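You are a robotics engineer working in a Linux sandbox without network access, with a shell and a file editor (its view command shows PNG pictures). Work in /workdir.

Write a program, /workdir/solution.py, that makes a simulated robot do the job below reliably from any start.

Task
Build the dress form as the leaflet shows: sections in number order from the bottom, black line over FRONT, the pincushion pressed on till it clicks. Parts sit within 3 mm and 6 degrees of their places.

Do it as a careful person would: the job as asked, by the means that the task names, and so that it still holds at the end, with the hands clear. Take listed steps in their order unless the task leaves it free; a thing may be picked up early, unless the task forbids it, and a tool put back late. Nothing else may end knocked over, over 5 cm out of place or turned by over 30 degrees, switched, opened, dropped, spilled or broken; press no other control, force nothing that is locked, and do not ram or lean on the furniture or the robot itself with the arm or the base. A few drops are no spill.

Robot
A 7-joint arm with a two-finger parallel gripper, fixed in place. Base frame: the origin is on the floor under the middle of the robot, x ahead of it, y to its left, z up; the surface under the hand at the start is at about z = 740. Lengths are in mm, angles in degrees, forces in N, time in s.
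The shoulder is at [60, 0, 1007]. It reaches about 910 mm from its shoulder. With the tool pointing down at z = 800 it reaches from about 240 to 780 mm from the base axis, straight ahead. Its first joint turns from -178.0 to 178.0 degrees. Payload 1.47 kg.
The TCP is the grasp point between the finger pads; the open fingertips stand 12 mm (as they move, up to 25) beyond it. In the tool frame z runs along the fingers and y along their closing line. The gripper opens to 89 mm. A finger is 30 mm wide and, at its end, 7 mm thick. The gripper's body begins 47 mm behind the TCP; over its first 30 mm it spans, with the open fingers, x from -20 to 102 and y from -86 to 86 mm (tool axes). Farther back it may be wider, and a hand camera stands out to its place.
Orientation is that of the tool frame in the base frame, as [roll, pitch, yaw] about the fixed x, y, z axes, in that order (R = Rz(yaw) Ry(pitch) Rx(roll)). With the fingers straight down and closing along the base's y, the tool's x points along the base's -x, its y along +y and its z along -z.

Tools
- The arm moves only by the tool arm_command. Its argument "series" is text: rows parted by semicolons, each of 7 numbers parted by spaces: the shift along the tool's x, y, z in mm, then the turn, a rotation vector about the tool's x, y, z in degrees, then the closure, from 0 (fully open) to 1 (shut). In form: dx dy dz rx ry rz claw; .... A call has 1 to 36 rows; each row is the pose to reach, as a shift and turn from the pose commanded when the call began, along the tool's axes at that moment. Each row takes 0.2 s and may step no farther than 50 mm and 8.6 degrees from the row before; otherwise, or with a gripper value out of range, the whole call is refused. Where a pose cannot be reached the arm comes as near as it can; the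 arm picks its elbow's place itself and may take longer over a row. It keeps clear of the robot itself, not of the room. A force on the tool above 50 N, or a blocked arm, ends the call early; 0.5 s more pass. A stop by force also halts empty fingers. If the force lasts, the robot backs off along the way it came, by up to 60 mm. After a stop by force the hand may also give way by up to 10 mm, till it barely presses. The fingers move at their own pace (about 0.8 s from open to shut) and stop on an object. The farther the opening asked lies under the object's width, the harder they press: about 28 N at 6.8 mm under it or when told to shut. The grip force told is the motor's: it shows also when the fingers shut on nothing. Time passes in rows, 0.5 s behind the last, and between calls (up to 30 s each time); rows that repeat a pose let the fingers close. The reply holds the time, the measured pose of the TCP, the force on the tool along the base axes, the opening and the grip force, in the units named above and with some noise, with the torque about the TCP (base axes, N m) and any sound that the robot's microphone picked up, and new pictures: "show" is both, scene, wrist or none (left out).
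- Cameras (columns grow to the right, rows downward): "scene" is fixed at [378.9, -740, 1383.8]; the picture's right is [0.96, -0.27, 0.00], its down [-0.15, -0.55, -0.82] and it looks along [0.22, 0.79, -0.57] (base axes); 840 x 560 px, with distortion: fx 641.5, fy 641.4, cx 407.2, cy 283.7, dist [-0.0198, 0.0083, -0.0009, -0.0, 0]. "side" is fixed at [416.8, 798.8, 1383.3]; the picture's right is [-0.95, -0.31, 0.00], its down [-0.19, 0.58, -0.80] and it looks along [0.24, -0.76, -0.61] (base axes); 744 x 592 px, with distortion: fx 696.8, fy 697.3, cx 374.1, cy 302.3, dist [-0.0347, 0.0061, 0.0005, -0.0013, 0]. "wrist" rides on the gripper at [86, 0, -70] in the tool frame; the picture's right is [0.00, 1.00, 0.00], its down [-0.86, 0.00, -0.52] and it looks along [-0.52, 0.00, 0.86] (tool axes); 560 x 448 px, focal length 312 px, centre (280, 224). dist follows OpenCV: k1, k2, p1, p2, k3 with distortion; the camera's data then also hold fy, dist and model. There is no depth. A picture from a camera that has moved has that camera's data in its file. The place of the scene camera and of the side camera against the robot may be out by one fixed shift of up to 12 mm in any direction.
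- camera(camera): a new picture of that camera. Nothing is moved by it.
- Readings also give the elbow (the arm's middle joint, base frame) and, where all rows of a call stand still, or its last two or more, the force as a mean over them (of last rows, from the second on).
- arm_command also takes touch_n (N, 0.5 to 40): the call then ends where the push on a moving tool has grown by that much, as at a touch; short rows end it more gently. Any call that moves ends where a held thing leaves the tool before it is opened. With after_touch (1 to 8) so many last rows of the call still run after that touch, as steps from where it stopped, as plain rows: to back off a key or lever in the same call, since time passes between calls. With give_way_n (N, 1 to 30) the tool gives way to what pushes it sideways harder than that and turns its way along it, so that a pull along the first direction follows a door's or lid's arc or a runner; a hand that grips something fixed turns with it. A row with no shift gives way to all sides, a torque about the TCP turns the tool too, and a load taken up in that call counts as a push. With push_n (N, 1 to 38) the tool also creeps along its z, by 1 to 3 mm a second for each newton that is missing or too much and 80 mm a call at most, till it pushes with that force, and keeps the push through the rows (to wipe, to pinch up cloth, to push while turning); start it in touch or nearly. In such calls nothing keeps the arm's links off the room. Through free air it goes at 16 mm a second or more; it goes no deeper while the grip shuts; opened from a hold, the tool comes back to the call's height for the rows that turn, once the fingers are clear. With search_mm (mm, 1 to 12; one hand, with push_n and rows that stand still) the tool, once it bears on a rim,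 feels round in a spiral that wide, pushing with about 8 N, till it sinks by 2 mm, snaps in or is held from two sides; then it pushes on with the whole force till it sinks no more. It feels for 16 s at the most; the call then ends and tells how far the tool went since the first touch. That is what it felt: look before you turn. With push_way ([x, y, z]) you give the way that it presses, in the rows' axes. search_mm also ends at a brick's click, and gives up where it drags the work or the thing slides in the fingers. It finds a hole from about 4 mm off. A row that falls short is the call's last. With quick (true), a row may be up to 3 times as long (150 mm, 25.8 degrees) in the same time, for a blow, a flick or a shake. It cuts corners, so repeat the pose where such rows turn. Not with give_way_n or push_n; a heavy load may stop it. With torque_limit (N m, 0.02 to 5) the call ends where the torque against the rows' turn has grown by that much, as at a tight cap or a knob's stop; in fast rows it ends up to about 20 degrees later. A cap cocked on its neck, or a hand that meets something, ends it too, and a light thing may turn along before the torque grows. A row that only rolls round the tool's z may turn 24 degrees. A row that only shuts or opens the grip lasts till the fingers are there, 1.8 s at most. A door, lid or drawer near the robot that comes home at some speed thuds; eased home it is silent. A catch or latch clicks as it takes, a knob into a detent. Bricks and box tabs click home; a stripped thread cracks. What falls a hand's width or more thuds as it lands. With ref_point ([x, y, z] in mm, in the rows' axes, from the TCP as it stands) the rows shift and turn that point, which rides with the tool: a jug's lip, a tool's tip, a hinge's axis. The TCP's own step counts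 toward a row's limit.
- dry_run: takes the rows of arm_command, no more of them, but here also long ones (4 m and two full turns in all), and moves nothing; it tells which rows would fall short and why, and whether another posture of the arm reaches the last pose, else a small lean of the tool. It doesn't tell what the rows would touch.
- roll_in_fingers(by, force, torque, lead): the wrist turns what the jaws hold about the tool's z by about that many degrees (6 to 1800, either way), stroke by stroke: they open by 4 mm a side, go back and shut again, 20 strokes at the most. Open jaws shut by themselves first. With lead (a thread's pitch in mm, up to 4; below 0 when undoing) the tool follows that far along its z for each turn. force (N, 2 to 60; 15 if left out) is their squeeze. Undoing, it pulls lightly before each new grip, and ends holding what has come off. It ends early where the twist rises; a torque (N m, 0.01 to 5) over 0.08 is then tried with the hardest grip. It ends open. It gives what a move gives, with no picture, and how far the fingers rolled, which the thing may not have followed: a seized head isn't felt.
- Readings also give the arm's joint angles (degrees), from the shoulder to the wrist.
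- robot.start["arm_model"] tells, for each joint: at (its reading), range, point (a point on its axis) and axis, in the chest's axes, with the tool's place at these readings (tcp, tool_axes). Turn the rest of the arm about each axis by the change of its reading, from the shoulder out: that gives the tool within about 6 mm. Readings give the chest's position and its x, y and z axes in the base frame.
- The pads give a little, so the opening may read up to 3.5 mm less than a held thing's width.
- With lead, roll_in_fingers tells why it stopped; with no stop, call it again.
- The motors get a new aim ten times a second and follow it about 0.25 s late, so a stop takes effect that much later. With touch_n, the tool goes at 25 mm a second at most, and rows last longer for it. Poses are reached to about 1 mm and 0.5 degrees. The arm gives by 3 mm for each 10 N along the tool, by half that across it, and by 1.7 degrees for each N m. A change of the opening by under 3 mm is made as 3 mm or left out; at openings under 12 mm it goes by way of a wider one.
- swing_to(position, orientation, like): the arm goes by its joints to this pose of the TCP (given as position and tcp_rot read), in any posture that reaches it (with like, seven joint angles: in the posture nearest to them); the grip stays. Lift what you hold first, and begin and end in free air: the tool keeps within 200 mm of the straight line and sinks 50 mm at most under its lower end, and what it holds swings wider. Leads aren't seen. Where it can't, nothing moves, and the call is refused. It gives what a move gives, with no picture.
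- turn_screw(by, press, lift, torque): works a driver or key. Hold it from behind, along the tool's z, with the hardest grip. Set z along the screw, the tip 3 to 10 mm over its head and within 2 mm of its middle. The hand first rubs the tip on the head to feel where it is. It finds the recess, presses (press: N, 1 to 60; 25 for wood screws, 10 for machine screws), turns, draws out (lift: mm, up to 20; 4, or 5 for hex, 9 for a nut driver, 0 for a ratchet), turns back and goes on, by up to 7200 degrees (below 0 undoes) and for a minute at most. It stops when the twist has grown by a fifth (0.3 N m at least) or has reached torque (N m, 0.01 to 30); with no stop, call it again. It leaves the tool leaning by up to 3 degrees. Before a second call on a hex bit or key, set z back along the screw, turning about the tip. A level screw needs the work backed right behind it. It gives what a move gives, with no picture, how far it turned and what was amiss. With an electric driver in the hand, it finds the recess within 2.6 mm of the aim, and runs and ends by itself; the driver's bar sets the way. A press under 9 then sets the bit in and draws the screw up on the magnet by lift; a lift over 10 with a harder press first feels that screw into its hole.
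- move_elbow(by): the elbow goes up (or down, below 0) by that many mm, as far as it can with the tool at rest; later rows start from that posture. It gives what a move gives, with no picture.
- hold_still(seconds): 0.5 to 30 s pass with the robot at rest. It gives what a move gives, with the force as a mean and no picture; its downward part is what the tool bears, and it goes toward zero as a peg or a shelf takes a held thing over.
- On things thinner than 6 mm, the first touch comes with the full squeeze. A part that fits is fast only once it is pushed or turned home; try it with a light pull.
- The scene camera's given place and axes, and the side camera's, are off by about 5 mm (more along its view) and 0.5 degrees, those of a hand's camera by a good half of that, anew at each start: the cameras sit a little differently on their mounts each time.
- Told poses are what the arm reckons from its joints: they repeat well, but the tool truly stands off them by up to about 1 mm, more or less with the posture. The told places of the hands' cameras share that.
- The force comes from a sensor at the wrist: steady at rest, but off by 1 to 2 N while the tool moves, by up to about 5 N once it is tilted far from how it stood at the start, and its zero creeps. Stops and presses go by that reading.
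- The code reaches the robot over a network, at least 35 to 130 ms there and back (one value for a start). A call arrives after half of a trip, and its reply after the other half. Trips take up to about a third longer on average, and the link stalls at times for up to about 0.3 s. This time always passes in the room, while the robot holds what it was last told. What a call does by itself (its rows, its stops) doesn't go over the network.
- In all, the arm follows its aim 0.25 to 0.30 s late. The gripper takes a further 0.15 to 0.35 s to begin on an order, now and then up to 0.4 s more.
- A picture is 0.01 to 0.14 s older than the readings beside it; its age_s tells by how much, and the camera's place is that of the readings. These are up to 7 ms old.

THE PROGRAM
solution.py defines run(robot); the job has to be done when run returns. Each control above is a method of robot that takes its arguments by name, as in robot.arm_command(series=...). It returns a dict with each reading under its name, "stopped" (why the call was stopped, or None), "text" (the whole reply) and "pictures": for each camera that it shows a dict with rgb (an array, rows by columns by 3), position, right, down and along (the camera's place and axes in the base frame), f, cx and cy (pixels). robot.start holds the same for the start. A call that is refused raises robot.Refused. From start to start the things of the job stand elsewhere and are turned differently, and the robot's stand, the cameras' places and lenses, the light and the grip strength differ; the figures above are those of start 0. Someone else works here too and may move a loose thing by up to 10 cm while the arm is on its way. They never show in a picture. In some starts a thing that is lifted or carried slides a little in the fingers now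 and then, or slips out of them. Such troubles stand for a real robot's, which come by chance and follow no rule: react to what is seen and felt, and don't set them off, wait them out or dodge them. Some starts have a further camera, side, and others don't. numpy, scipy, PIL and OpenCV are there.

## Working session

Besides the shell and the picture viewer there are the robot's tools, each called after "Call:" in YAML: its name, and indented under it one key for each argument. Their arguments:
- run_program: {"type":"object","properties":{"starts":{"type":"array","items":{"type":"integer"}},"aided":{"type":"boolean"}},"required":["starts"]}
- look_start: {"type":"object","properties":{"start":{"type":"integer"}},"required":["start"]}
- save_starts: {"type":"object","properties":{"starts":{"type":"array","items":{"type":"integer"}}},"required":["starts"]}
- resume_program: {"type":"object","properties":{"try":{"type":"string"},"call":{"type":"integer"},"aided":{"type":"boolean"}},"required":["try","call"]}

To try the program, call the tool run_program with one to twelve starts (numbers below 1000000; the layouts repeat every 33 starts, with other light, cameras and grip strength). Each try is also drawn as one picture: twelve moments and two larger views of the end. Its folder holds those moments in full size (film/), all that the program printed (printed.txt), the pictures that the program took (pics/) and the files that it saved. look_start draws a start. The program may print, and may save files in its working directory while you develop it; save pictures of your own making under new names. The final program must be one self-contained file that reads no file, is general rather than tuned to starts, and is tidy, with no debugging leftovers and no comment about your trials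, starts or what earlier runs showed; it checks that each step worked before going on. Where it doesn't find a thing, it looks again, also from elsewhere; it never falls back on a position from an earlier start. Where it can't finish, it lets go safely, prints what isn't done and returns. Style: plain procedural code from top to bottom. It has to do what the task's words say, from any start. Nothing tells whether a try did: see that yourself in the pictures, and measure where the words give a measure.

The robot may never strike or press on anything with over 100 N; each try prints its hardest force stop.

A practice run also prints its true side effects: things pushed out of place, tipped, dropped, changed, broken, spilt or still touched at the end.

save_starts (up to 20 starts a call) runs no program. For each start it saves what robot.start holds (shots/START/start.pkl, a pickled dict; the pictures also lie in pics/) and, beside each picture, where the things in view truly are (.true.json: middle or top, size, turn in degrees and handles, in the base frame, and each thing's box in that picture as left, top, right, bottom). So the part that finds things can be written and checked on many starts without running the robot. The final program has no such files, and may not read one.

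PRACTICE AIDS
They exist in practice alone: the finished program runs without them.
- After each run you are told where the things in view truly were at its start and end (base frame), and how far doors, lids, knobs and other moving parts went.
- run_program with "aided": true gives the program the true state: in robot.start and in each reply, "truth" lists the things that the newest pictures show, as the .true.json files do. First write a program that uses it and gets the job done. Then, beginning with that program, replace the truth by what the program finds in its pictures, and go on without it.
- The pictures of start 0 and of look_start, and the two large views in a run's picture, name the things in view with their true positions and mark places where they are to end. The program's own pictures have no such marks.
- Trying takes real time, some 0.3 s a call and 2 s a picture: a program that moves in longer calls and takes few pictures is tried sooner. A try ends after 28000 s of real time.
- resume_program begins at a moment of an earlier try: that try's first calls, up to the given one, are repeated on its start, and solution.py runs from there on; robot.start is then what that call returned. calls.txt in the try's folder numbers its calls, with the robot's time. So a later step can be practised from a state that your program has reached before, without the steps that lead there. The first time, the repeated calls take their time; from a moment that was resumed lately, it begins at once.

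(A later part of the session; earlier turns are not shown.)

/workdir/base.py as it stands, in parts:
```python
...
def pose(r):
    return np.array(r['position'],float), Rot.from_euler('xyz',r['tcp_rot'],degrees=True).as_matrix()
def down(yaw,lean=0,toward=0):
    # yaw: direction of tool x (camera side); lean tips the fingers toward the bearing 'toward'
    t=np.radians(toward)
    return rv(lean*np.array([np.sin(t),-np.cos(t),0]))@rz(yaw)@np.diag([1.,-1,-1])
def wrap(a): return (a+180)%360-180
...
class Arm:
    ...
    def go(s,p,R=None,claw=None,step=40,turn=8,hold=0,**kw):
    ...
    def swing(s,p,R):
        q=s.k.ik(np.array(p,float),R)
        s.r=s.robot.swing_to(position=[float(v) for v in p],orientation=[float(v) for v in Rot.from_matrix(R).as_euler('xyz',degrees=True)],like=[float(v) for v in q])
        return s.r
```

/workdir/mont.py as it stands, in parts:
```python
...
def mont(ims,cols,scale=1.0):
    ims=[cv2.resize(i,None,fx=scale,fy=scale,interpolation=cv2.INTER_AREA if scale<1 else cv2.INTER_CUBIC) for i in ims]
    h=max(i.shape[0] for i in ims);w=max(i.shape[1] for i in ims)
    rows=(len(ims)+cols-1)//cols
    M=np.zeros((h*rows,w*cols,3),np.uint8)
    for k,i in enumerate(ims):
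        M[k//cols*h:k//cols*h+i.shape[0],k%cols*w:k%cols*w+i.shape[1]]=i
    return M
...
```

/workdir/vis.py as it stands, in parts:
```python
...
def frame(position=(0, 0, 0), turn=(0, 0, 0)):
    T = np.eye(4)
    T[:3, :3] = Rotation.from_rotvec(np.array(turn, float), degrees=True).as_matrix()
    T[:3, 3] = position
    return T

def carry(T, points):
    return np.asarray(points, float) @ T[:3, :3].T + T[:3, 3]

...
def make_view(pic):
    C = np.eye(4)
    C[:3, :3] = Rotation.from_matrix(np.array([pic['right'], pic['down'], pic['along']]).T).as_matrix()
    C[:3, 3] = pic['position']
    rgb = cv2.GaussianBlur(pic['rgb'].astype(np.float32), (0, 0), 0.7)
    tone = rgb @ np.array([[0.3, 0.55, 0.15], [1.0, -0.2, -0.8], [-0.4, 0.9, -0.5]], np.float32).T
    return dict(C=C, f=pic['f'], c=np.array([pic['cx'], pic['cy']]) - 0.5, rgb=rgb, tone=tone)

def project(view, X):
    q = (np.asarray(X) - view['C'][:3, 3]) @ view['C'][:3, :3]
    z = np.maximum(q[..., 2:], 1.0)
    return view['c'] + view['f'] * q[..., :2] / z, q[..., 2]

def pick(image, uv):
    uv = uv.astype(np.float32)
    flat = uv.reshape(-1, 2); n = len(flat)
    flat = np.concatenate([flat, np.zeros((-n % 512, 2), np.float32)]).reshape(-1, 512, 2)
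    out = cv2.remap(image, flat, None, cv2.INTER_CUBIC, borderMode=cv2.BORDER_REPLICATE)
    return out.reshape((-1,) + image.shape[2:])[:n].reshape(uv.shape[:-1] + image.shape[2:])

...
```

```bash
cd /workdir; cat > ex5.py <<'E'
def run(robot):
    a=Arm(robot)
    T={t['name']:t for t in robot.start['truth']}
    log=[]
    def shot(tag,cam='wrist'):
        r=robot.camera(camera=cam); log.append((tag,a.r,r['pictures'][cam],r['truth']))
        for t in r['truth']: T[t['name']]=t
    def show(tag): print(tag,a.r['position'],a.r['force'],a.r['gripper_width'],a.r['finger_force'],a.r['stopped'],[l for l in a.r['text'].split('\n') if l.split(':')[0] not in a.r])
    a.swing([380,-150,900],down(0))
    for claw in (0,0.2,0.4,0.6,0.8,1.0):
        a.go([380,-150,772],down(0),claw,hold=5)
        a.go([380,-150,745],down(0),step=2,touch_n=2); show('touch%.1f'%claw)
        a.go([380,-150,775])
        shot('fingers')
    foot=T['iron form foot']; fy=foot['yaw']
    def near(y,m): return (y+m/2)%m-m/2
    def build(name,w,h,m,top):
        t=T[name]; c=np.array(t['centre'],float); y=near(t['yaw'],m)
        a.go(pose(a.r)[0]*[1,1,0]+[0,0,max(900,top+100)])
        a.swing([c[0],c[1],max(900,top+100)],down(y))
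        a.go([c[0],c[1],860],down(y),1-(w+16)/88.7,hold=2); shot('above')
        t=T[name]; c=np.array(t['centre'],float); y=near(t['yaw'],m)
        a.go([c[0],c[1],740+h],down(y),hold=2); shot('around')
        a.go([c[0],c[1],740+h],down(y),1-(w-8)/88.7,hold=5); show('grip '+name); shot('gripped')
        a.go([c[0],c[1],top+h+60],down(y),hold=2); shot('lifted'); show('lifted'); print(T[name])
        y2=near(fy,m) if m<180 else y+wrap(fy-t['yaw'])
        y2=near(y2,180) if abs(wrap(y2))>120 else y2
        f=np.array(foot['centre'],float); p=np.array([f[0],f[1],top+h+25])
        a.swing(p+[0,0,35],down(y2)); a.go(p,down(y2),hold=2); shot('over'); print(T[name])
        p[:2]+=f[:2]-np.array(T[name]['centre'][:2]); 
        a.go(p,down(y2),hold=2)
        a.go(p-[0,0,55],down(y2),step=2,touch_n=4); show('down'); shot('down'); print(T[name])
        a.r=robot.arm_command(series='; '.join(['0 0 0 0 0 0 %.3f'%a.claw]*5),push_n=10,search_mm=3); show('search'); shot('searched'); print(T[name])
        a.go(pose(a.r)[0],None,1-(w+16)/88.7,hold=4)
        a.go(pose(a.r)[0]+[0,0,60],hold=2); shot('left'); print(T[name])
        return T[name]['foot_top_z'][1]
    try:
        top=build('form post',20,70,90,770)
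        top=build('form plate',50,22,180,top)
        top=build('seat section',54,22,180,top)
        top=build('hip section',57,22,180,top)
    except Exception as e: print('EXC',repr(e))
    pickle.dump((log,T),open('log.pkl','wb'))
E
cat base.py ex5.py > solution.py
```

```text
(no output)
```

Call:
run_program:
  starts: [13]
  aided: true

```text
start 13: the program ran to its end; ended at 192 s after 109 calls; force stops 0; side effects: none; picture: runs/009_start13/film.png
truly, at the start (base frame, mm): iron form foot middle [497.0, -21.0, 755.0], turned 108.0 degrees; form post middle [630.0, 21.0, 774.0], turned -103.0 degrees; form plate middle [430.0, 222.0, 753.0], turned 87.0 degrees; seat section middle [601.0, -196.0, 751.0], turned -82.0 degrees; hip section middle [624.0, 331.0, 751.0], turned 99.0 degrees; haunch section middle [501.0, -328.0, 751.0], turned -73.0 degrees; belly section middle [617.0, 141.0, 751.0], turned -105.0 degrees; waist section middle [727.0, -148.0, 751.0], turned -15.0 degrees; midriff section middle [507.0, -166.0, 751.0], turned -118.0 degrees; rib section middle [749.0, 285.0, 751.0], turned -104.0 degrees; bust section middle [606.0, -308.0, 751.0], turned -75.0 degrees; chest section middle [524.0, 171.0, 751.0], turned -73.0 degrees; shoulder section middle [713.0, 123.0, 751.0], turned -81.0 degrees; form neck middle [620.0, -99.0, 759.0], turned 6.0 degrees; neck ring middle [611.0, -25.0, 744.0], turned -93.0 degrees; red pincushion middle [738.0, 17.0, 754.0], turned 1.0 degrees
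truly, at the end (base frame, mm): iron form foot middle [493.0, -21.0, 755.0], turned 109.0 degrees; form post middle [493.0, -21.0, 786.0], turned -71.0 degrees; form plate middle [670.0, 7.0, 754.0], turned 88.0 degrees; seat section middle [607.0, 47.0, 751.0], turned 109.0 degrees; hip section middle [569.0, 2.0, 754.0], turned 111.0 degrees; haunch section middle [501.0, -328.0, 751.0], turned -73.0 degrees; belly section middle [617.0, 141.0, 751.0], turned -105.0 degrees; waist section middle [727.0, -148.0, 751.0], turned -15.0 degrees; midriff section middle [507.0, -166.0, 751.0], turned -118.0 degrees; rib section middle [749.0, 285.0, 751.0], turned -104.0 degrees; bust section middle [606.0, -308.0, 751.0], turned -75.0 degrees; chest section middle [524.0, 171.0, 751.0], turned -73.0 degrees; shoulder section middle [713.0, 123.0, 751.0], turned -81.0 degrees; form neck middle [620.0, -99.0, 759.0], turned 6.0 degrees; neck ring middle [643.0, -29.0, 744.0], turned -93.0 degrees; red pincushion middle [738.0, 17.0, 754.0], turned 1.0 degrees
2.9] [-0.3, 0.5, 2.7] 53.6 27.0 None []
lifted [601.2, -196.6, 855.5] [-0.3, 0.1, -0.5] 53.6 27.1 None []
{'name': 'seat section', 'centre': [601.0, -197.0, 844.0], 'size': [84.0, 54.0, 23.0], 'yaw': -82.0, 'tilt': 0, 'foot_top_z': [832.0, 856.0]}
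{'name': 'seat section', 'centre': [499.0, -20.0, 830.0], 'size': [84.0, 54.0, 23.0], 'yaw': 105.0, 'tilt': 10, 'foot_top_z': [814.0, 847.0]}
STOP stopped in row 8: the force on the tool changed by as much as was asked; the commanded pose now lies on the row's line, as far along as the tool got
down [495.4, -20.9, 805.3] [2.2, 1.2, -2.4] 50.4 16.6 stopped in row 8: the force on the tool changed by as much as was asked; the commanded pose now lies on the row's line, as far along as the tool got []
{'name': 'seat section', 'centre': [495.0, -21.0, 833.0], 'size': [84.0, 54.0, 23.0], 'yaw': 108.0, 'tilt': 13, 'foot_top_z': [815.0, 850.0]}
search [495.3, -20.2, 803.2] [3.8, -2.4, 9.0] 49.9 13.2 None []
{'name': 'seat section', 'centre': [494.0, -20.0, 831.0], 'size': [84.0, 54.0, 23.0], 'yaw': 108.0, 'tilt': 12, 'foot_top_z': [814.0, 848.0]}
{'name': 'seat section', 'centre': [597.0, 34.0, 764.0], 'size': [84.0, 54.0, 23.0], 'yaw': 69.0, 'tilt': 37, 'foot_top_z': [736.0, 791.0]}
grip hip section [624.2, 330.6, 762.3] [0.0, 0.1, -0.1] 56.3 27.6 None []
lifted [623.6, 331.6, 873.1] [0.0, 0.0, -0.4] 56.3 27.3 None []
{'name': 'hip section', 'centre': [623.0, 332.0, 862.0], 'size': [86.0, 57.0, 23.0], 'yaw': 99.0, 'tilt': 0, 'foot_top_z': [850.0, 874.0]}
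{'name': 'hip section', 'centre': [498.0, -20.0, 831.0], 'size': [86.0, 57.0, 23.0], 'yaw': 108.0, 'tilt': 1, 'foot_top_z': [819.0, 843.0]}
STOP stopped in row 3: the force on the tool changed by as much as was asked; the commanded pose now lies on the row's line, as far along as the tool got
down [498.5, -21.6, 840.3] [-0.1, -0.1, 0.5] 56.3 27.1 stopped in row 3: the force on the tool changed by as much as was asked; the commanded pose now lies on the row's line, as far along as the tool got []
{'name': 'hip section', 'centre': [498.0, -21.0, 831.0], 'size': [86.0, 57.0, 23.0], 'yaw': 107.0, 'tilt': 2, 'foot_top_z': [818.0, 844.0]}
search [499.9, -19.6, 838.8] [0.2, -1.1, 7.8] 56.3 27.2 None []
{'name': 'hip section', 'centre': [499.0, -19.0, 831.0], 'size': [86.0, 57.0, 23.0], 'yaw': 108.0, 'tilt': 3, 'foot_top_z': [818.0, 845.0]}
{'name': 'hip section', 'centre': [569.0, 2.0, 754.0], 'size': [86.0, 57.0, 23.0], 'yaw': 111.0, 'tilt': 162, 'foot_top_z': [733.0, 775.0]}
```

```bash
cd /workdir; cat runs/009_start13/printed.txt | cut -c1-220 | head -70; ls runs/009_start13 runs/009_start13/pics | head -60
```

```text
STOP stopped in row 12: the force on the tool changed by as much as was asked; the commanded pose now lies on the row's line, as far along as the tool got
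touch0.0 [380.7, -150.1, 752.6] [0.0, -0.2, 0.7] 88.8 0.0 stopped in row 12: the force on the tool changed by as much as was asked; the commanded pose now lies on the row's line, as far along as the tool got []
STOP stopped in row 9: the force on the tool changed by as much as was asked; the commanded pose now lies on the row's line, as far along as the tool got
touch0.2 [380.3, -150.1, 758.9] [-0.3, 0.5, 0.9] 70.7 0.1 stopped in row 9: the force on the tool changed by as much as was asked; the commanded pose now lies on the row's line, as far along as the tool got []
STOP stopped in row 7: the force on the tool changed by as much as was asked; the commanded pose now lies on the row's line, as far along as the tool got
touch0.4 [380.4, -150.4, 762.7] [-0.5, -0.1, 0.8] 52.8 0.0 stopped in row 7: the force on the tool changed by as much as was asked; the commanded pose now lies on the row's line, as far along as the tool got []
STOP stopped in row 6: the force on the tool changed by as much as was asked; the commanded pose now lies on the row's line, as far along as the tool got
touch0.6 [380.7, -149.8, 764.8] [0.1, -0.2, 0.6] 36.0 0.0 stopped in row 6: the force on the tool changed by as much as was asked; the commanded pose now lies on the row's line, as far along as the tool got []
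STOP stopped in row 5: the force on the tool changed by as much as was asked; the commanded pose now lies on the row's line, as far along as the tool got
touch0.8 [380.7, -149.9, 765.5] [-0.1, 0.1, 0.2] 17.9 0.1 stopped in row 5: the force on the tool changed by as much as was asked; the commanded pose now lies on the row's line, as far along as the tool got []
STOP stopped in row 6: the force on the tool changed by as much as was asked; the commanded pose now lies on the row's line, as far along as the tool got
touch1.0 [380.7, -149.5, 764.6] [-0.4, 0.4, 1.7] 0.0 23.3 stopped in row 6: the force on the tool changed by as much as was asked; the commanded pose now lies on the row's line, as far along as the tool got []
grip form post [629.6, 21.2, 810.9] [0.1, 0.1, -0.2] 20.0 28.4 None []
lifted [630.3, 20.6, 899.7] [-0.1, 0.2, -0.2] 20.0 28.1 None []
{'name': 'form post', 'centre': [630.0, 21.0, 863.0], 'size': [20.0, 20.0, 68.0], 'yaw': -103.0, 'tilt': 0, 'foot_top_z': [829.0, 897.0]}
{'name': 'form post', 'centre': [497.0, -21.0, 828.0], 'size': [20.0, 20.0, 68.0], 'yaw': -72.0, 'tilt': 0, 'foot_top_z': [794.0, 862.0]}
STOP stopped in row 23: the force on the tool changed by as much as was asked; the commanded pose now lies on the row's line, as far along as the tool got
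down [496.8, -21.7, 823.1] [-0.3, -0.1, 0.8] 20.0 28.2 stopped in row 23: the force on the tool changed by as much as was asked; the commanded pose now lies on the row's line, as far along as the tool got []
{'name': 'form post', 'centre': [497.0, -21.0, 786.0], 'size': [20.0, 20.0, 68.0], 'yaw': -72.0, 'tilt': 0, 'foot_top_z': [752.0, 820.0]}
search [491.8, -21.9, 822.9] [-1.1, 0.4, 1.1] 20.0 27.7 stopped in row 5: it sank and bears again, or is held from two sides; the commanded pose is now the measured one []
{'name': 'form post', 'centre': [493.0, -22.0, 786.0], 'size': [20.0, 20.0, 68.0], 'yaw': -73.0, 'tilt': 2, 'foot_top_z': [752.0, 821.0]}
{'name': 'form post', 'centre': [494.0, -22.0, 786.0], 'size': [20.0, 20.0, 68.0], 'yaw': -73.0, 'tilt': 0, 'foot_top_z': [752.0, 820.0]}
grip form plate [430.6, 222.4, 763.7] [0.0, -1.5, 4.0] 49.3 21.5 None []
lifted [429.1, 222.0, 900.6] [-0.1, 0.3, -0.5] 49.3 21.5 None []
{'name': 'form plate', 'centre': [429.0, 221.0, 890.0], 'size': [78.0, 50.0, 26.0], 'yaw': 87.0, 'tilt': 0, 'foot_top_z': [877.0, 903.0]}
{'name': 'form plate', 'centre': [497.0, -21.0, 857.0], 'size': [78.0, 50.0, 26.0], 'yaw': 108.0, 'tilt': 0, 'foot_top_z': [843.0, 870.0]}
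STOP stopped in row 14: the force on the tool changed by as much as was asked; the commanded pose now lies on the row's line, as far along as the tool got
down [497.9, -21.1, 843.4] [-0.1, 0.0, 0.4] 48.8 21.9 stopped in row 14: the force on the tool changed by as much as was asked; the commanded pose now lies on the row's line, as far along as the tool got []
{'name': 'form plate', 'centre': [498.0, -22.0, 833.0], 'size': [78.0, 50.0, 26.0], 'yaw': 108.0, 'tilt': 0, 'foot_top_z': [820.0, 846.0]}
search [500.7, -20.6, 841.0] [-0.8, 0.9, 6.7] 48.8 21.1 None []
{'name': 'form plate', 'centre': [500.0, -21.0, 832.0], 'size': [78.0, 50.0, 26.0], 'yaw': 107.0, 'tilt': 2, 'foot_top_z': [818.0, 847.0]}
{'name': 'form plate', 'centre': [639.0, 7.0, 754.0], 'size': [78.0, 50.0, 26.0], 'yaw': 136.0, 'tilt': 164, 'foot_top_z': [734.0, 774.0]}
grip seat section [601.6, -195.8, 762.9] [-0.3, 0.5, 2.7] 53.6 27.0 None []
lifted [601.2, -196.6, 855.5] [-0.3, 0.1, -0.5] 53.6 27.1 None []
{'name': 'seat section', 'centre': [601.0, -197.0, 844.0], 'size': [84.0, 54.0, 23.0], 'yaw': -82.0, 'tilt': 0, 'foot_top_z': [832.0, 856.0]}
{'name': 'seat section', 'centre': [499.0, -20.0, 830.0], 'size': [84.0, 54.0, 23.0], 'yaw': 105.0, 'tilt': 10, 'foot_top_z': [814.0, 847.0]}
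STOP stopped in row 8: the force on the tool changed by as much as was asked; the commanded pose now lies on the row's line, as far along as the tool got
down [495.4, -20.9, 805.3] [2.2, 1.2, -2.4] 50.4 16.6 stopped in row 8: the force on the tool changed by as much as was asked; the commanded pose now lies on the row's line, as far along as the tool got []
{'name': 'seat section', 'centre': [495.0, -21.0, 833.0], 'size': [84.0, 54.0, 23.0], 'yaw': 108.0, 'tilt': 13, 'foot_top_z': [815.0, 850.0]}
search [495.3, -20.2, 803.2] [3.8, -2.4, 9.0] 49.9 13.2 None []
{'name': 'seat section', 'centre': [494.0, -20.0, 831.0], 'size': [84.0, 54.0, 23.0], 'yaw': 108.0, 'tilt': 12, 'foot_top_z': [814.0, 848.0]}
{'name': 'seat section', 'centre': [597.0, 34.0, 764.0], 'size': [84.0, 54.0, 23.0], 'yaw': 69.0, 'tilt': 37, 'foot_top_z': [736.0, 791.0]}
grip hip section [624.2, 330.6, 762.3] [0.0, 0.1, -0.1] 56.3 27.6 None []
lifted [623.6, 331.6, 873.1] [0.0, 0.0, -0.4] 56.3 27.3 None []
{'name': 'hip section', 'centre': [623.0, 332.0, 862.0], 'size': [86.0, 57.0, 23.0], 'yaw': 99.0, 'tilt': 0, 'foot_top_z': [850.0, 874.0]}
{'name': 'hip section', 'centre': [498.0, -20.0, 831.0], 'size': [86.0, 57.0, 23.0], 'yaw': 108.0, 'tilt': 1, 'foot_top_z': [819.0, 843.0]}
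STOP stopped in row 3: the force on the tool changed by as much as was asked; the commanded pose now lies on the row's line, as far along as the tool got
down [498.5, -21.6, 840.3] [-0.1, -0.1, 0.5] 56.3 27.1 stopped in row 3: the force on the tool changed by as much as was asked; the commanded pose now lies on the row's line, as far along as the tool got []
{'name': 'hip section', 'centre': [498.0, -21.0, 831.0], 'size': [86.0, 57.0, 23.0], 'yaw': 107.0, 'tilt': 2, 'foot_top_z': [818.0, 844.0]}
search [499.9, -19.6, 838.8] [0.2, -1.1, 7.8] 56.3 27.2 None []
{'name': 'hip section', 'centre': [499.0, -19.0, 831.0], 'size': [86.0, 57.0, 23.0], 'yaw': 108.0, 'tilt': 3, 'foot_top_z': [818.0, 845.0]}
{'name': 'hip section', 'centre': [569.0, 2.0, 754.0], 'size': [86.0, 57.0, 23.0], 'yaw': 111.0, 'tilt': 162, 'foot_top_z': [733.0, 775.0]}
runs/009_start13:
calls.txt
film
film.png
log.pkl
pics
printed.txt
solution.py

runs/009_start13/pics:
000_scene.json
000_scene.png
000_side.json
000_side.png
000_wrist.json
000_wrist.png
006_wrist.json
006_wrist.png
011_wrist.json
011_wrist.png
016_wrist.json
016_wrist.png
021_wrist.json
021_wrist.png
026_wrist.json
026_wrist.png
030_wrist.json
030_wrist.png
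035_wrist.json
035_wrist.png
038_wrist.json
038_wrist.png
040_wrist.json
040_wrist.png
042_wrist.json
042_wrist.png
046_wrist.json
046_wrist.png
050_wrist.json
050_wrist.png
053_wrist.json
053_wrist.png
056_wrist.json
056_wrist.png
061_wrist.json
061_wrist.png
063_wrist.json
063_wrist.png
066_wrist.json
066_wrist.png
068_wrist.json
068_wrist.png
072_wrist.json
072_wrist.png
075_wrist.json
075_wrist.png
078_wrist.json
078_wrist.png
081_wrist.json
081_wrist.png
```

View /workdir/runs/009_start13/film.png

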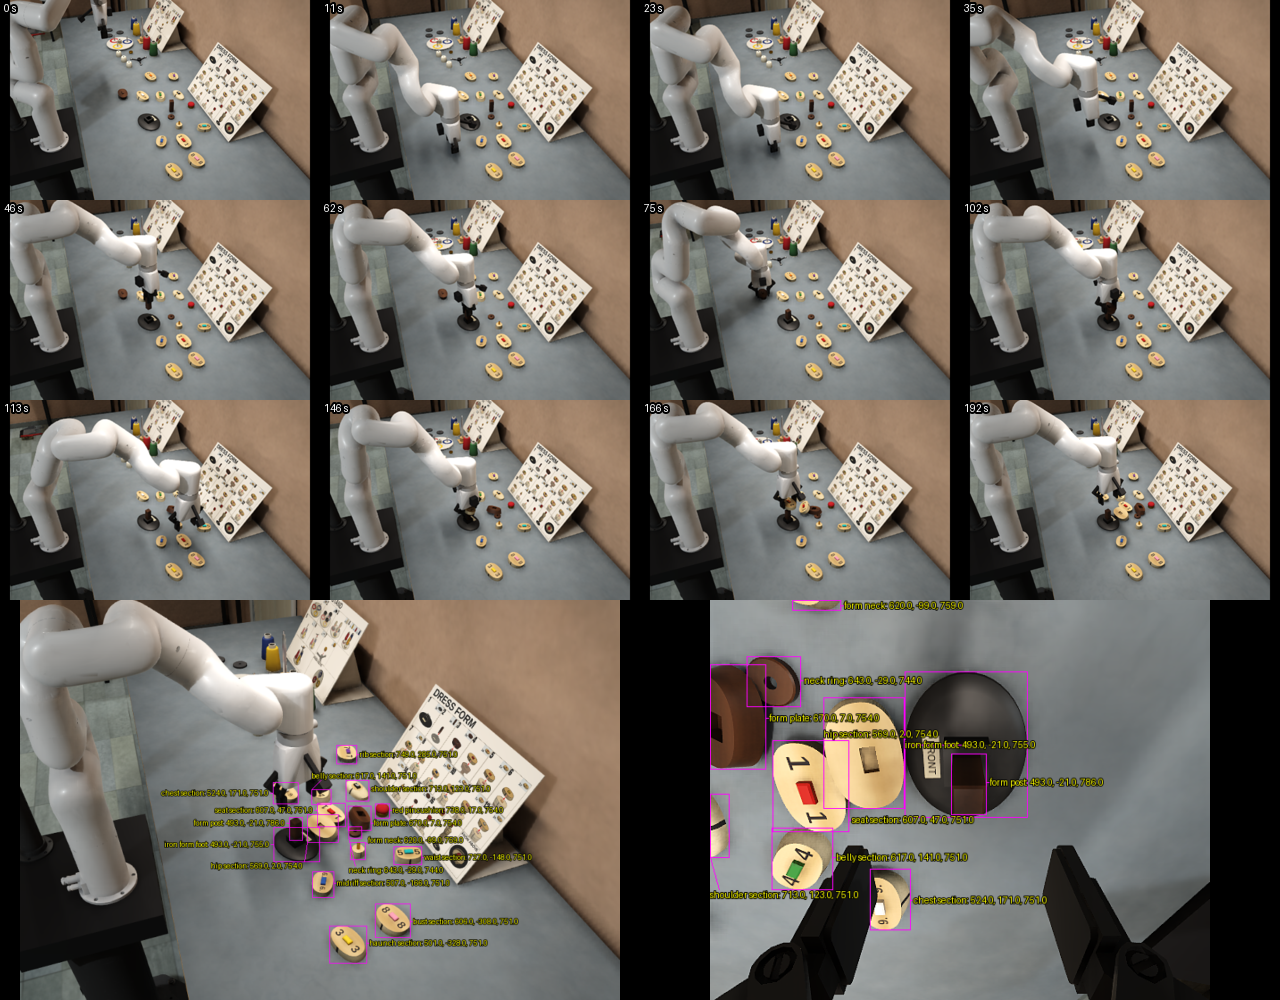

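```bash
cd /workdir; cat mont.py; python3 - <<'E'
import pickle,cv2,numpy as np
log,T=pickle.load(open('runs/009_start13/log.pkl','rb'))
ims=[]
for i,(tag,r,pic,tr) in enumerate(log):
    print(i,tag,end='; ')
for i in (7,8,10,11,17,18,21,23):
    ims.append(log[i][2]['rgb'][...,::-1])
cv2.imwrite('v/a.png',np.vstack([np.hstack(ims[:3]),np.hstack(ims[3:6]),np.hstack(ims[6:]+[log[-1][2]['rgb'][...,::-1]])]))
E
```

```text
import sys,cv2,numpy as np
def mont(ims,cols,scale=1.0):
    ims=[cv2.resize(i,None,fx=scale,fy=scale,interpolation=cv2.INTER_AREA if scale<1 else cv2.INTER_CUBIC) for i in ims]
    h=max(i.shape[0] for i in ims);w=max(i.shape[1] for i in ims)
    rows=(len(ims)+cols-1)//cols
    M=np.zeros((h*rows,w*cols,3),np.uint8)
    for k,i in enumerate(ims):
        M[k//cols*h:k//cols*h+i.shape[0],k%cols*w:k%cols*w+i.shape[1]]=i
    return M
if __name__=='__main__':
    cv2.imwrite(sys.argv[1],mont([cv2.imread(f) for f in sys.argv[4:]],int(sys.argv[2]),float(sys.argv[3])))
0 fingers; 1 fingers; 2 fingers; 3 fingers; 4 fingers; 5 fingers; 6 above; 7 around; 8 gripped; 9 lifted; 10 over; 11 down; 12 searched; 13 left; 14 above; 15 around; 16 gripped; 17 lifted; 18 over; 19 down; 20 searched; 21 left; 22 above; 23 around; 24 gripped; 25 lifted; 26 over; 27 down; 28 searched; 29 left; 30 above; 31 around; 32 gripped; 33 lifted; 34 over; 35 down; 36 searched; 37 left; 
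```

View /workdir/v/a.png

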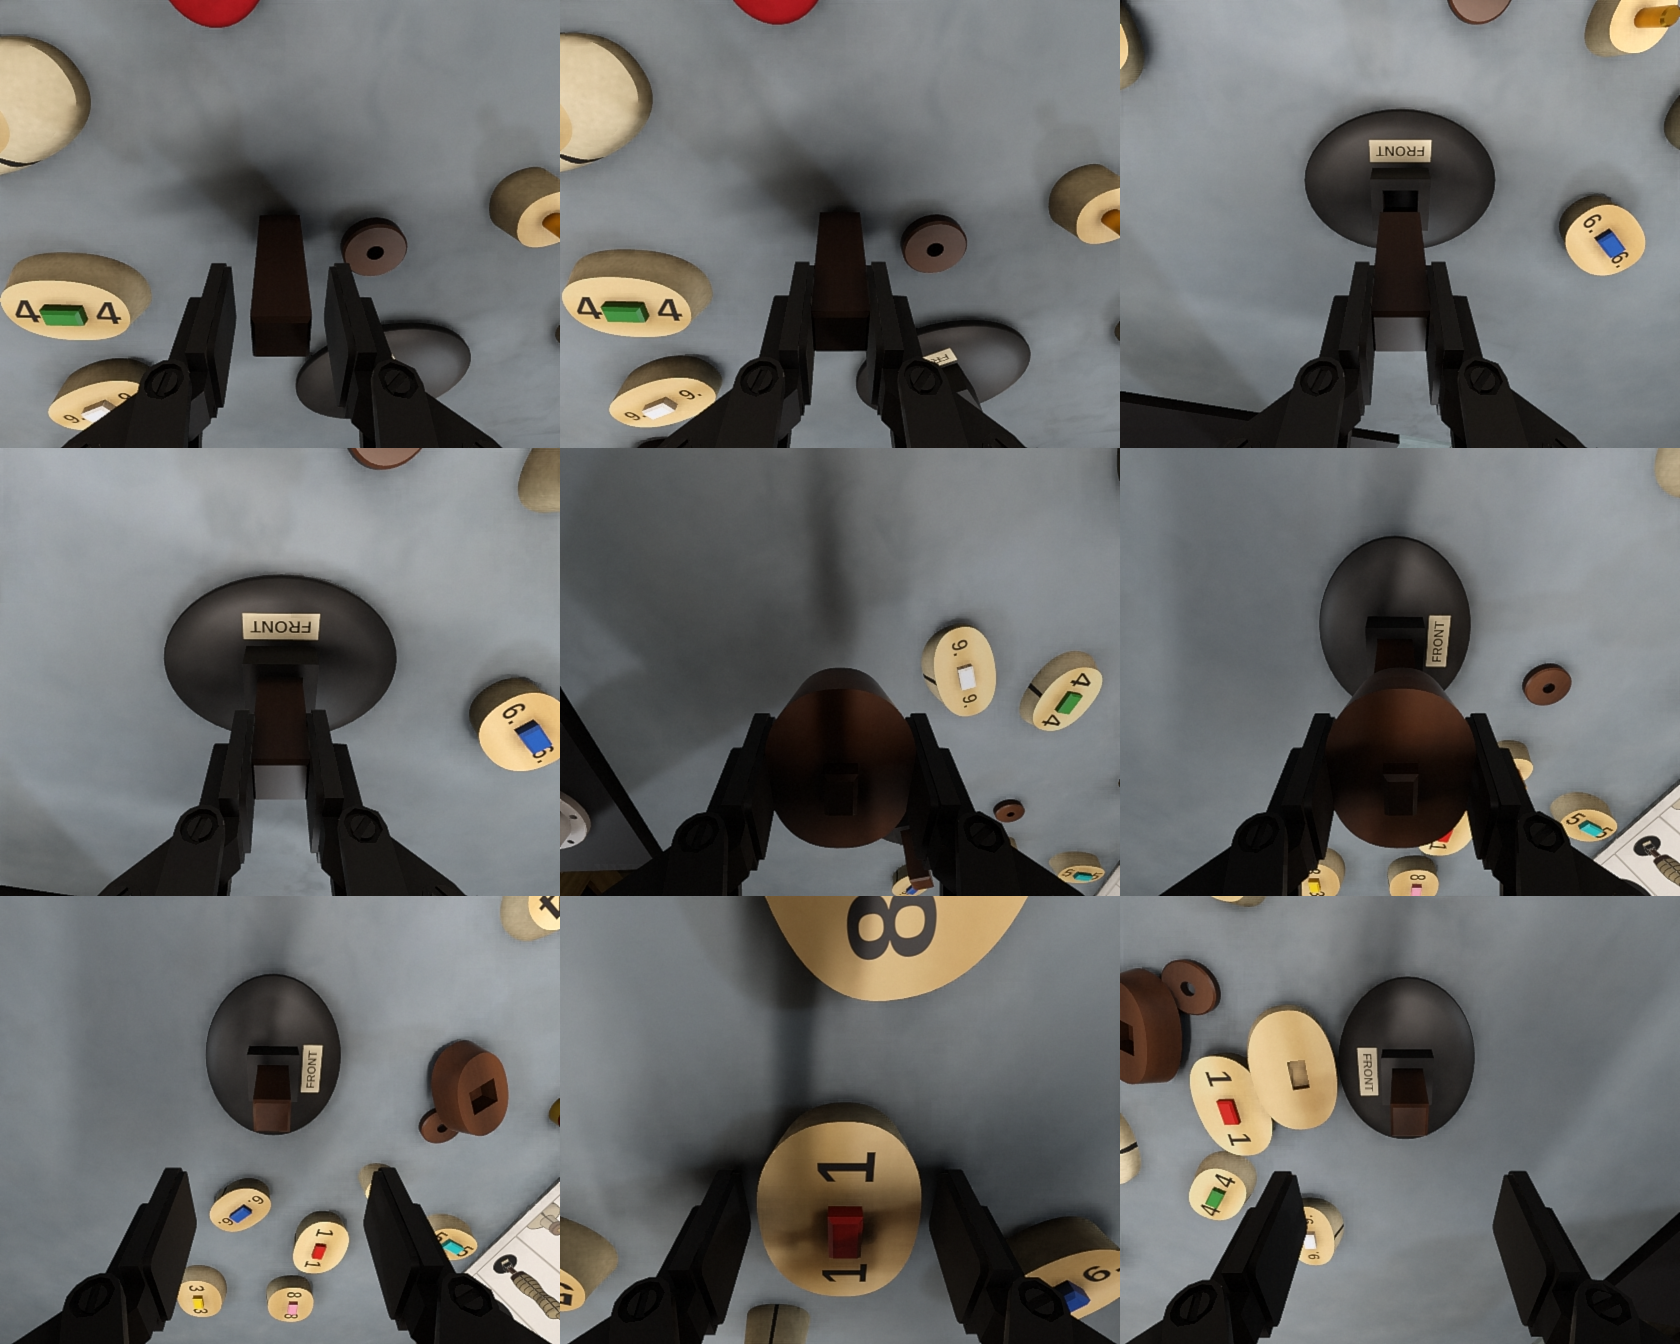

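```bash
cd /workdir; cat > t2.py <<'E'
import pickle,cv2,numpy as np
from vis import *
log,T=pickle.load(open('runs/009_start13/log.pkl','rb'))
def ext(w): return np.interp(w,[0,18,36,53,71,89],[25.2,25.6,24.9,22.8,19.0,12.7])
ims=[]
for i in (0,2,3,4):
    tag,r,pic,tr=log[i]; v=make_view(pic); w=r['gripper_width']; e=ext(w)
    Tt=np.eye(4);Tt[:3,3]=r['position'];Tt[:3,:3]=Rotation.from_euler('xyz',r['tcp_rot'],degrees=True).as_matrix()
    im=(255*(pic['rgb'][...,::-1]/255.)**0.45).astype(np.uint8); im=cv2.resize(im,None,fx=1.5,fy=1.5,interpolation=cv2.INTER_CUBIC)
    def line(P,col):
        uv=project(v,carry(Tt,P))[0]; cv2.polylines(im,[np.round(((uv+.5)*1.5-.5)*4).astype(np.int32)],True,col,1,cv2.LINE_AA,2)
    for s in (1,):
        for x in (15,-15): line([[x,s*w/2,e],[x,s*(w/2+7),e],[x,s*(w/2+7),e-40],[x,s*w/2,e-40]],(0,255,0) if x>0 else (0,0,255))
    ims.append(im[300:])
cv2.imwrite('v/a.png',np.vstack([np.hstack(ims[:2]),np.hstack(ims[2:])]))
E
python3 t2.py; python3 - <<'E'
import cv2
a=cv2.imread('/workdir/runs/009_start13/film/'+sorted(__import__('os').listdir('/workdir/runs/009_start13/film'))[2]); print(a.shape, sorted(__import__('os').listdir('/workdir/runs/009_start13/film')))
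E
```

```text
(400, 640, 3) ['00_0s.png', '01_11s.png', '02_23s.png', '03_35s.png', '04_46s.png', '05_62s.png', '06_75s.png', '07_102s.png', '08_113s.png', '09_146s.png', '10_166s.png', '11_192s.png']
```

View /workdir/v/a.png

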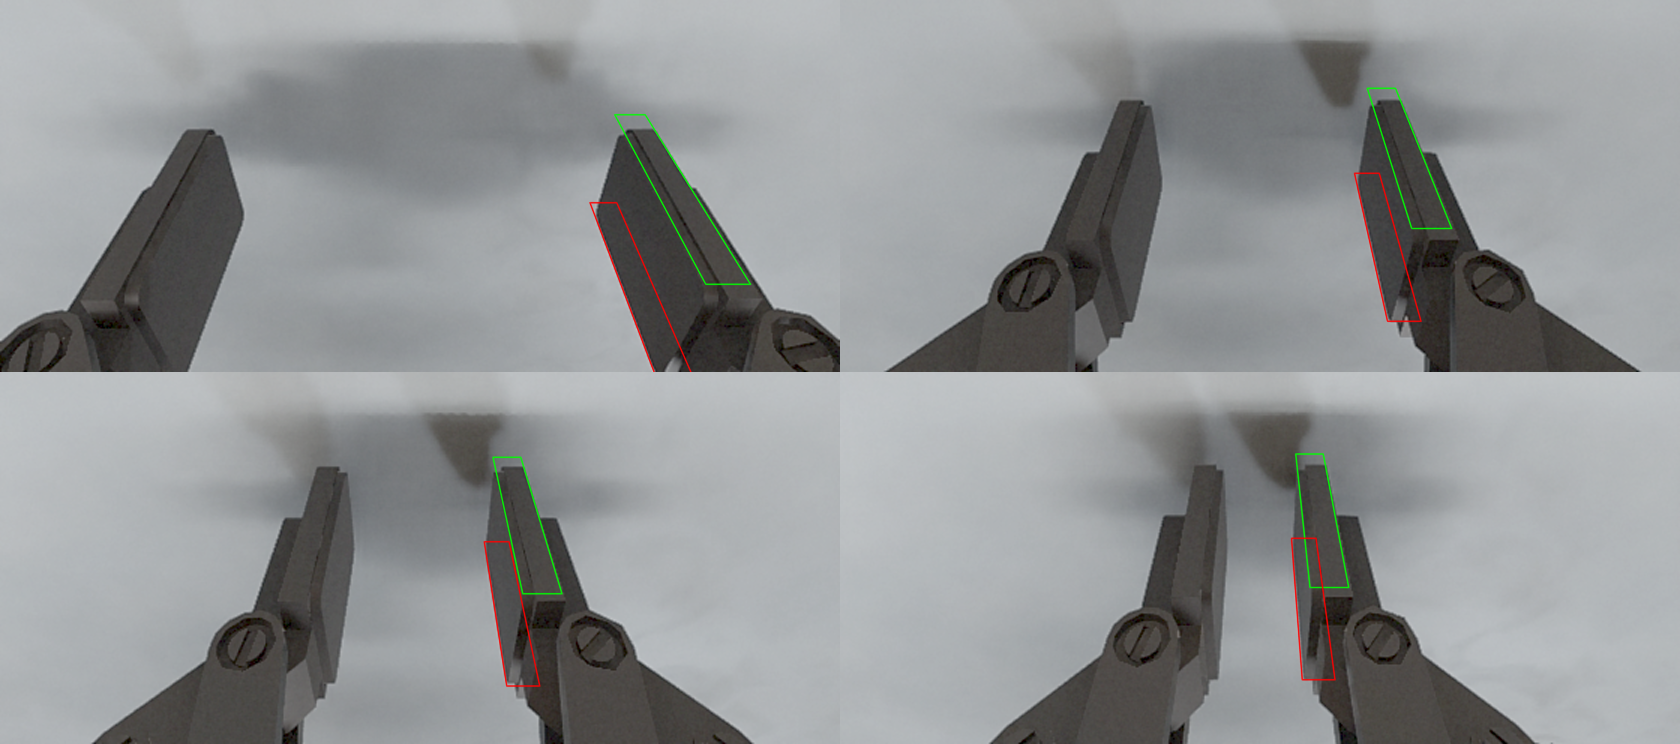

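```bash
cd /workdir; cat > t3.py <<'E'
import pickle,cv2,numpy as np
from vis import *
from scipy.optimize import least_squares
from mont import mont
ims=[]
for s in range(20):
    st=pickle.load(open(f'shots/{s}/start.pkl','rb')); pic=st['pictures']['scene']; v=make_view(pic)
    rgb=v['rgb']; lum=rgb.min(2)
    thr=np.percentile(lum,99)*0.75
    m=cv2.morphologyEx((lum>thr).astype(np.uint8),cv2.MORPH_CLOSE,np.ones((5,5),np.uint8))
    m=cv2.morphologyEx(m,cv2.MORPH_OPEN,np.ones((3,3),np.uint8))
    cs=cv2.findContours(m,cv2.RETR_EXTERNAL,cv2.CHAIN_APPROX_SIMPLE)[0]
    cs=[c for c in cs if c[:,0,0].mean()>350]
    c=max(cs,key=cv2.contourArea); q=cv2.approxPolyN(cv2.convexHull(c),4).reshape(-1,2).astype(float)
    def corners(x):
        T=frame([x[0],x[1],740],[0,0,x[2]])@frame(turn=[0,-x[3],0])
        return carry(T,[[0,-x[4]/2,0],[0,x[4]/2,0],[x[5],x[4]/2,0],[x[5],-x[4]/2,0]])
    x0=[800,0,0,55,340,250]; u0=project(v,corners(x0))[0]
    Q=min([np.roll(qq,k,0) for qq in (q,q[::-1]) for k in range(4)],key=lambda Q:np.abs((Q-Q.mean(0))-(u0-u0.mean(0))).sum())
    r=least_squares(lambda x:(project(v,corners(x))[0]-Q).ravel(),x0)
    print(s,np.round(r.x),round(r.cost,1),np.round(pic['position']),round(pic['f']))
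    im=pic['rgb'][...,::-1].copy(); cv2.polylines(im,[project(v,corners(r.x))[0].astype(np.int32)],True,(0,0,255),2); ims.append(im)
cv2.imwrite('v/a.png',mont(ims,5,0.38))
E
python3 t3.py
```

```text
0 [858.  45.  -0.  61. 428. 303.] 0.3 [ 379. -740. 1384.] 642
1 [ 460. -610.  -11.   88.   93.  140.] 95.7 [ 212.  414. 1658.] 691
2 [ 355. -459.   30.   45.  358.  398.] 511.3 [ 170.  680. 1926.] 755
3 [152. 110. -14.  78. 249. 305.] 9803.6 [ 302.  709. 1418.] 680
4 [ 687. -672.  -59.  -10.  391.  290.] 626.5 [ 275.  456. 1569.] 594
5 [772. -92.   1.  60. 413. 298.] 0.3 [-109. -845. 1569.] 755
6 [498. 324.  -4.  79.  38. 104.] 32.3 [ 399.  539. 1568.] 604
7 [ 428. -935.  -41. -176.  970. -369.] 9758.0 [ 128.  820. 1740.] 755
8 [ 762. -460.   12.   87.  231.  187.] 217.3 [ 112.  523. 1536.] 714
9 [ 119. -186.   -0.   30.  143.   73.] 238.4 [ 329.  502. 1428.] 605
10 [ 125.  -18.  -37. -112.   14.   -6.] 4.5 [ 113.  568. 1336.] 735
11 [  48. -297.   -4.   -3.  362.   59.] 152.2 [ 217.  562. 1418.] 634
12 [843. -18.   2.  60. 418. 301.] 0.8 [ 124. -652. 1383.] 712
13 [795. -51.   1.  60. 421. 299.] 0.1 [ 220. -917. 1637.] 755
14 [ 536. -773.   12.  119.  201.   70.] 63.4 [ 234.  678. 1823.] 755
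15 [  53. -340.   -7.   -9.  417.  104.] 650.6 [ 323.  539. 1541.] 633
16 [  955. -1052.    23.    87.   550.   181.] 134.1 [ -14.  462. 1323.] 719
17 [ 785. -112.   -0.   60.  419.  298.] 0.8 [ 142. -754. 1434.] 657
18 [  742. -1277.   -67.    72.    59.    96.] 1.8 [  79.  708. 1381.] 736
19 [494. 176. -58. 232.  10. -14.] 0.0 [ 226.  637. 1411.] 754
```

View /workdir/v/a.png

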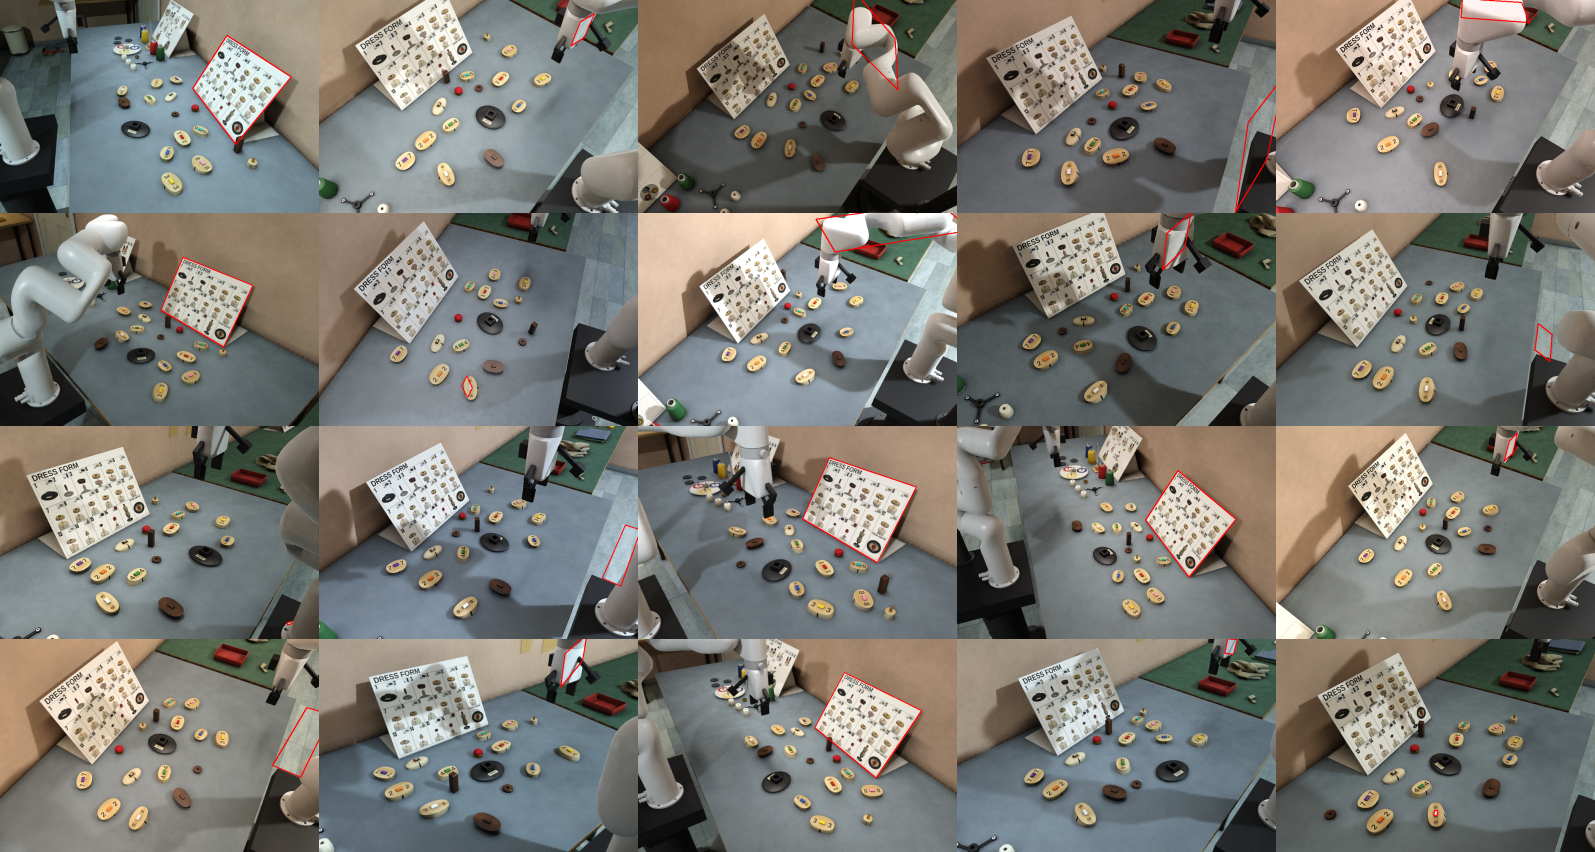

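```bash
cd /workdir; cat > t4.py <<'E'
import pickle,cv2,numpy as np,glob
from vis import *
from mont import mont
ims=[]
for f in sorted(glob.glob('runs/00[78]_*/log.pkl')):
    log,T,st=pickle.load(open(f,'rb'))
    out=[]
    for k,(tag,r,pic,tr) in enumerate(log):
        v=make_view(pic)
        g=np.stack(np.meshgrid(np.arange(300,740,10.),np.arange(-400,400,10.),[740.]),-1).reshape(-1,3)
        uv,z=project(v,g); ok=(z>0)&(uv[:,0]>0)&(uv[:,0]<559)&(uv[:,1]>0)&(uv[:,1]<260)
        L=np.log(v['rgb']+4); c=np.median(pick(L,uv[ok]),0)
        out.append('%d/%.2f/%.2f'%(np.exp(c[1]),c[0]-c[2],2*c[1]-c[0]-c[2]))
        if k==5:
            D=L-c; u=D[...,0]-D[...,2]; l=D.mean(2)
            ims.append(pic['rgb'][...,::-1])
            ims.append(cv2.applyColorMap((np.clip(u/0.8+0.2,0,1)*255).astype(np.uint8),cv2.COLORMAP_TURBO))
    print(f[5:16],' '.join(out[::2]))
cv2.imwrite('v/a.png',mont(ims[:16],4,0.75))
E
python3 t4.py
```

```text
007_start0/ 152/-0.12/0.06 157/-0.13/0.05 173/-0.10/0.06 147/-0.11/0.06 139/-0.14/0.06 168/-0.12/0.05 135/-0.14/0.05
007_start7/ 146/-0.16/0.04 147/-0.13/0.07 135/-0.09/0.09 117/-0.17/0.04 131/-0.16/0.04 156/-0.15/0.05 149/-0.16/0.04
008_start10 157/-0.09/0.08 157/-0.11/0.06 161/-0.09/0.06 150/-0.09/0.07 144/-0.12/0.07 170/-0.10/0.06 143/-0.13/0.06
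008_start11 160/-0.45/0.10 133/-0.43/0.11 136/-0.43/0.10 101/-0.47/0.11 141/-0.45/0.10 146/-0.44/0.10 154/-0.45/0.10
008_start13 137/-0.02/0.04 134/-0.03/0.02 152/-0.01/0.04 153/-0.03/0.03 110/-0.05/0.03 147/-0.02/0.02 118/-0.06/0.02
008_start17 144/-0.04/0.05 165/-0.03/0.04 162/-0.04/0.04 138/-0.01/0.07 133/-0.06/0.04 164/-0.02/0.06 141/-0.06/0.05
008_start19 115/-0.01/0.12 111/-0.06/0.08 116/0.02/0.14 127/-0.06/0.08 96/-0.07/0.09 119/-0.06/0.09 97/-0.07/0.09
008_start2/ 98/0.05/0.04 82/0.12/0.08 86/0.10/0.06 92/0.06/0.03 89/0.04/0.03 100/0.05/0.04 100/0.02/0.02
008_start3/ 113/-0.19/0.07 106/-0.18/0.07 98/-0.12/0.13 98/-0.18/0.08 88/-0.21/0.06 103/-0.16/0.07 96/-0.16/0.09
008_start4/ 153/0.01/0.04 158/0.00/0.02 159/0.04/0.05 143/-0.01/0.03 138/-0.02/0.02 153/-0.00/0.02 138/-0.02/0.02
008_start5/ 124/-0.05/0.09 108/-0.05/0.07 132/-0.03/0.08 122/-0.06/0.07 104/-0.10/0.08 112/-0.06/0.07 111/-0.11/0.08
008_start8/ 111/-0.12/0.08 103/-0.09/0.12 107/-0.07/0.12 113/-0.11/0.09 93/-0.15/0.09 114/-0.11/0.09 102/-0.14/0.08
```

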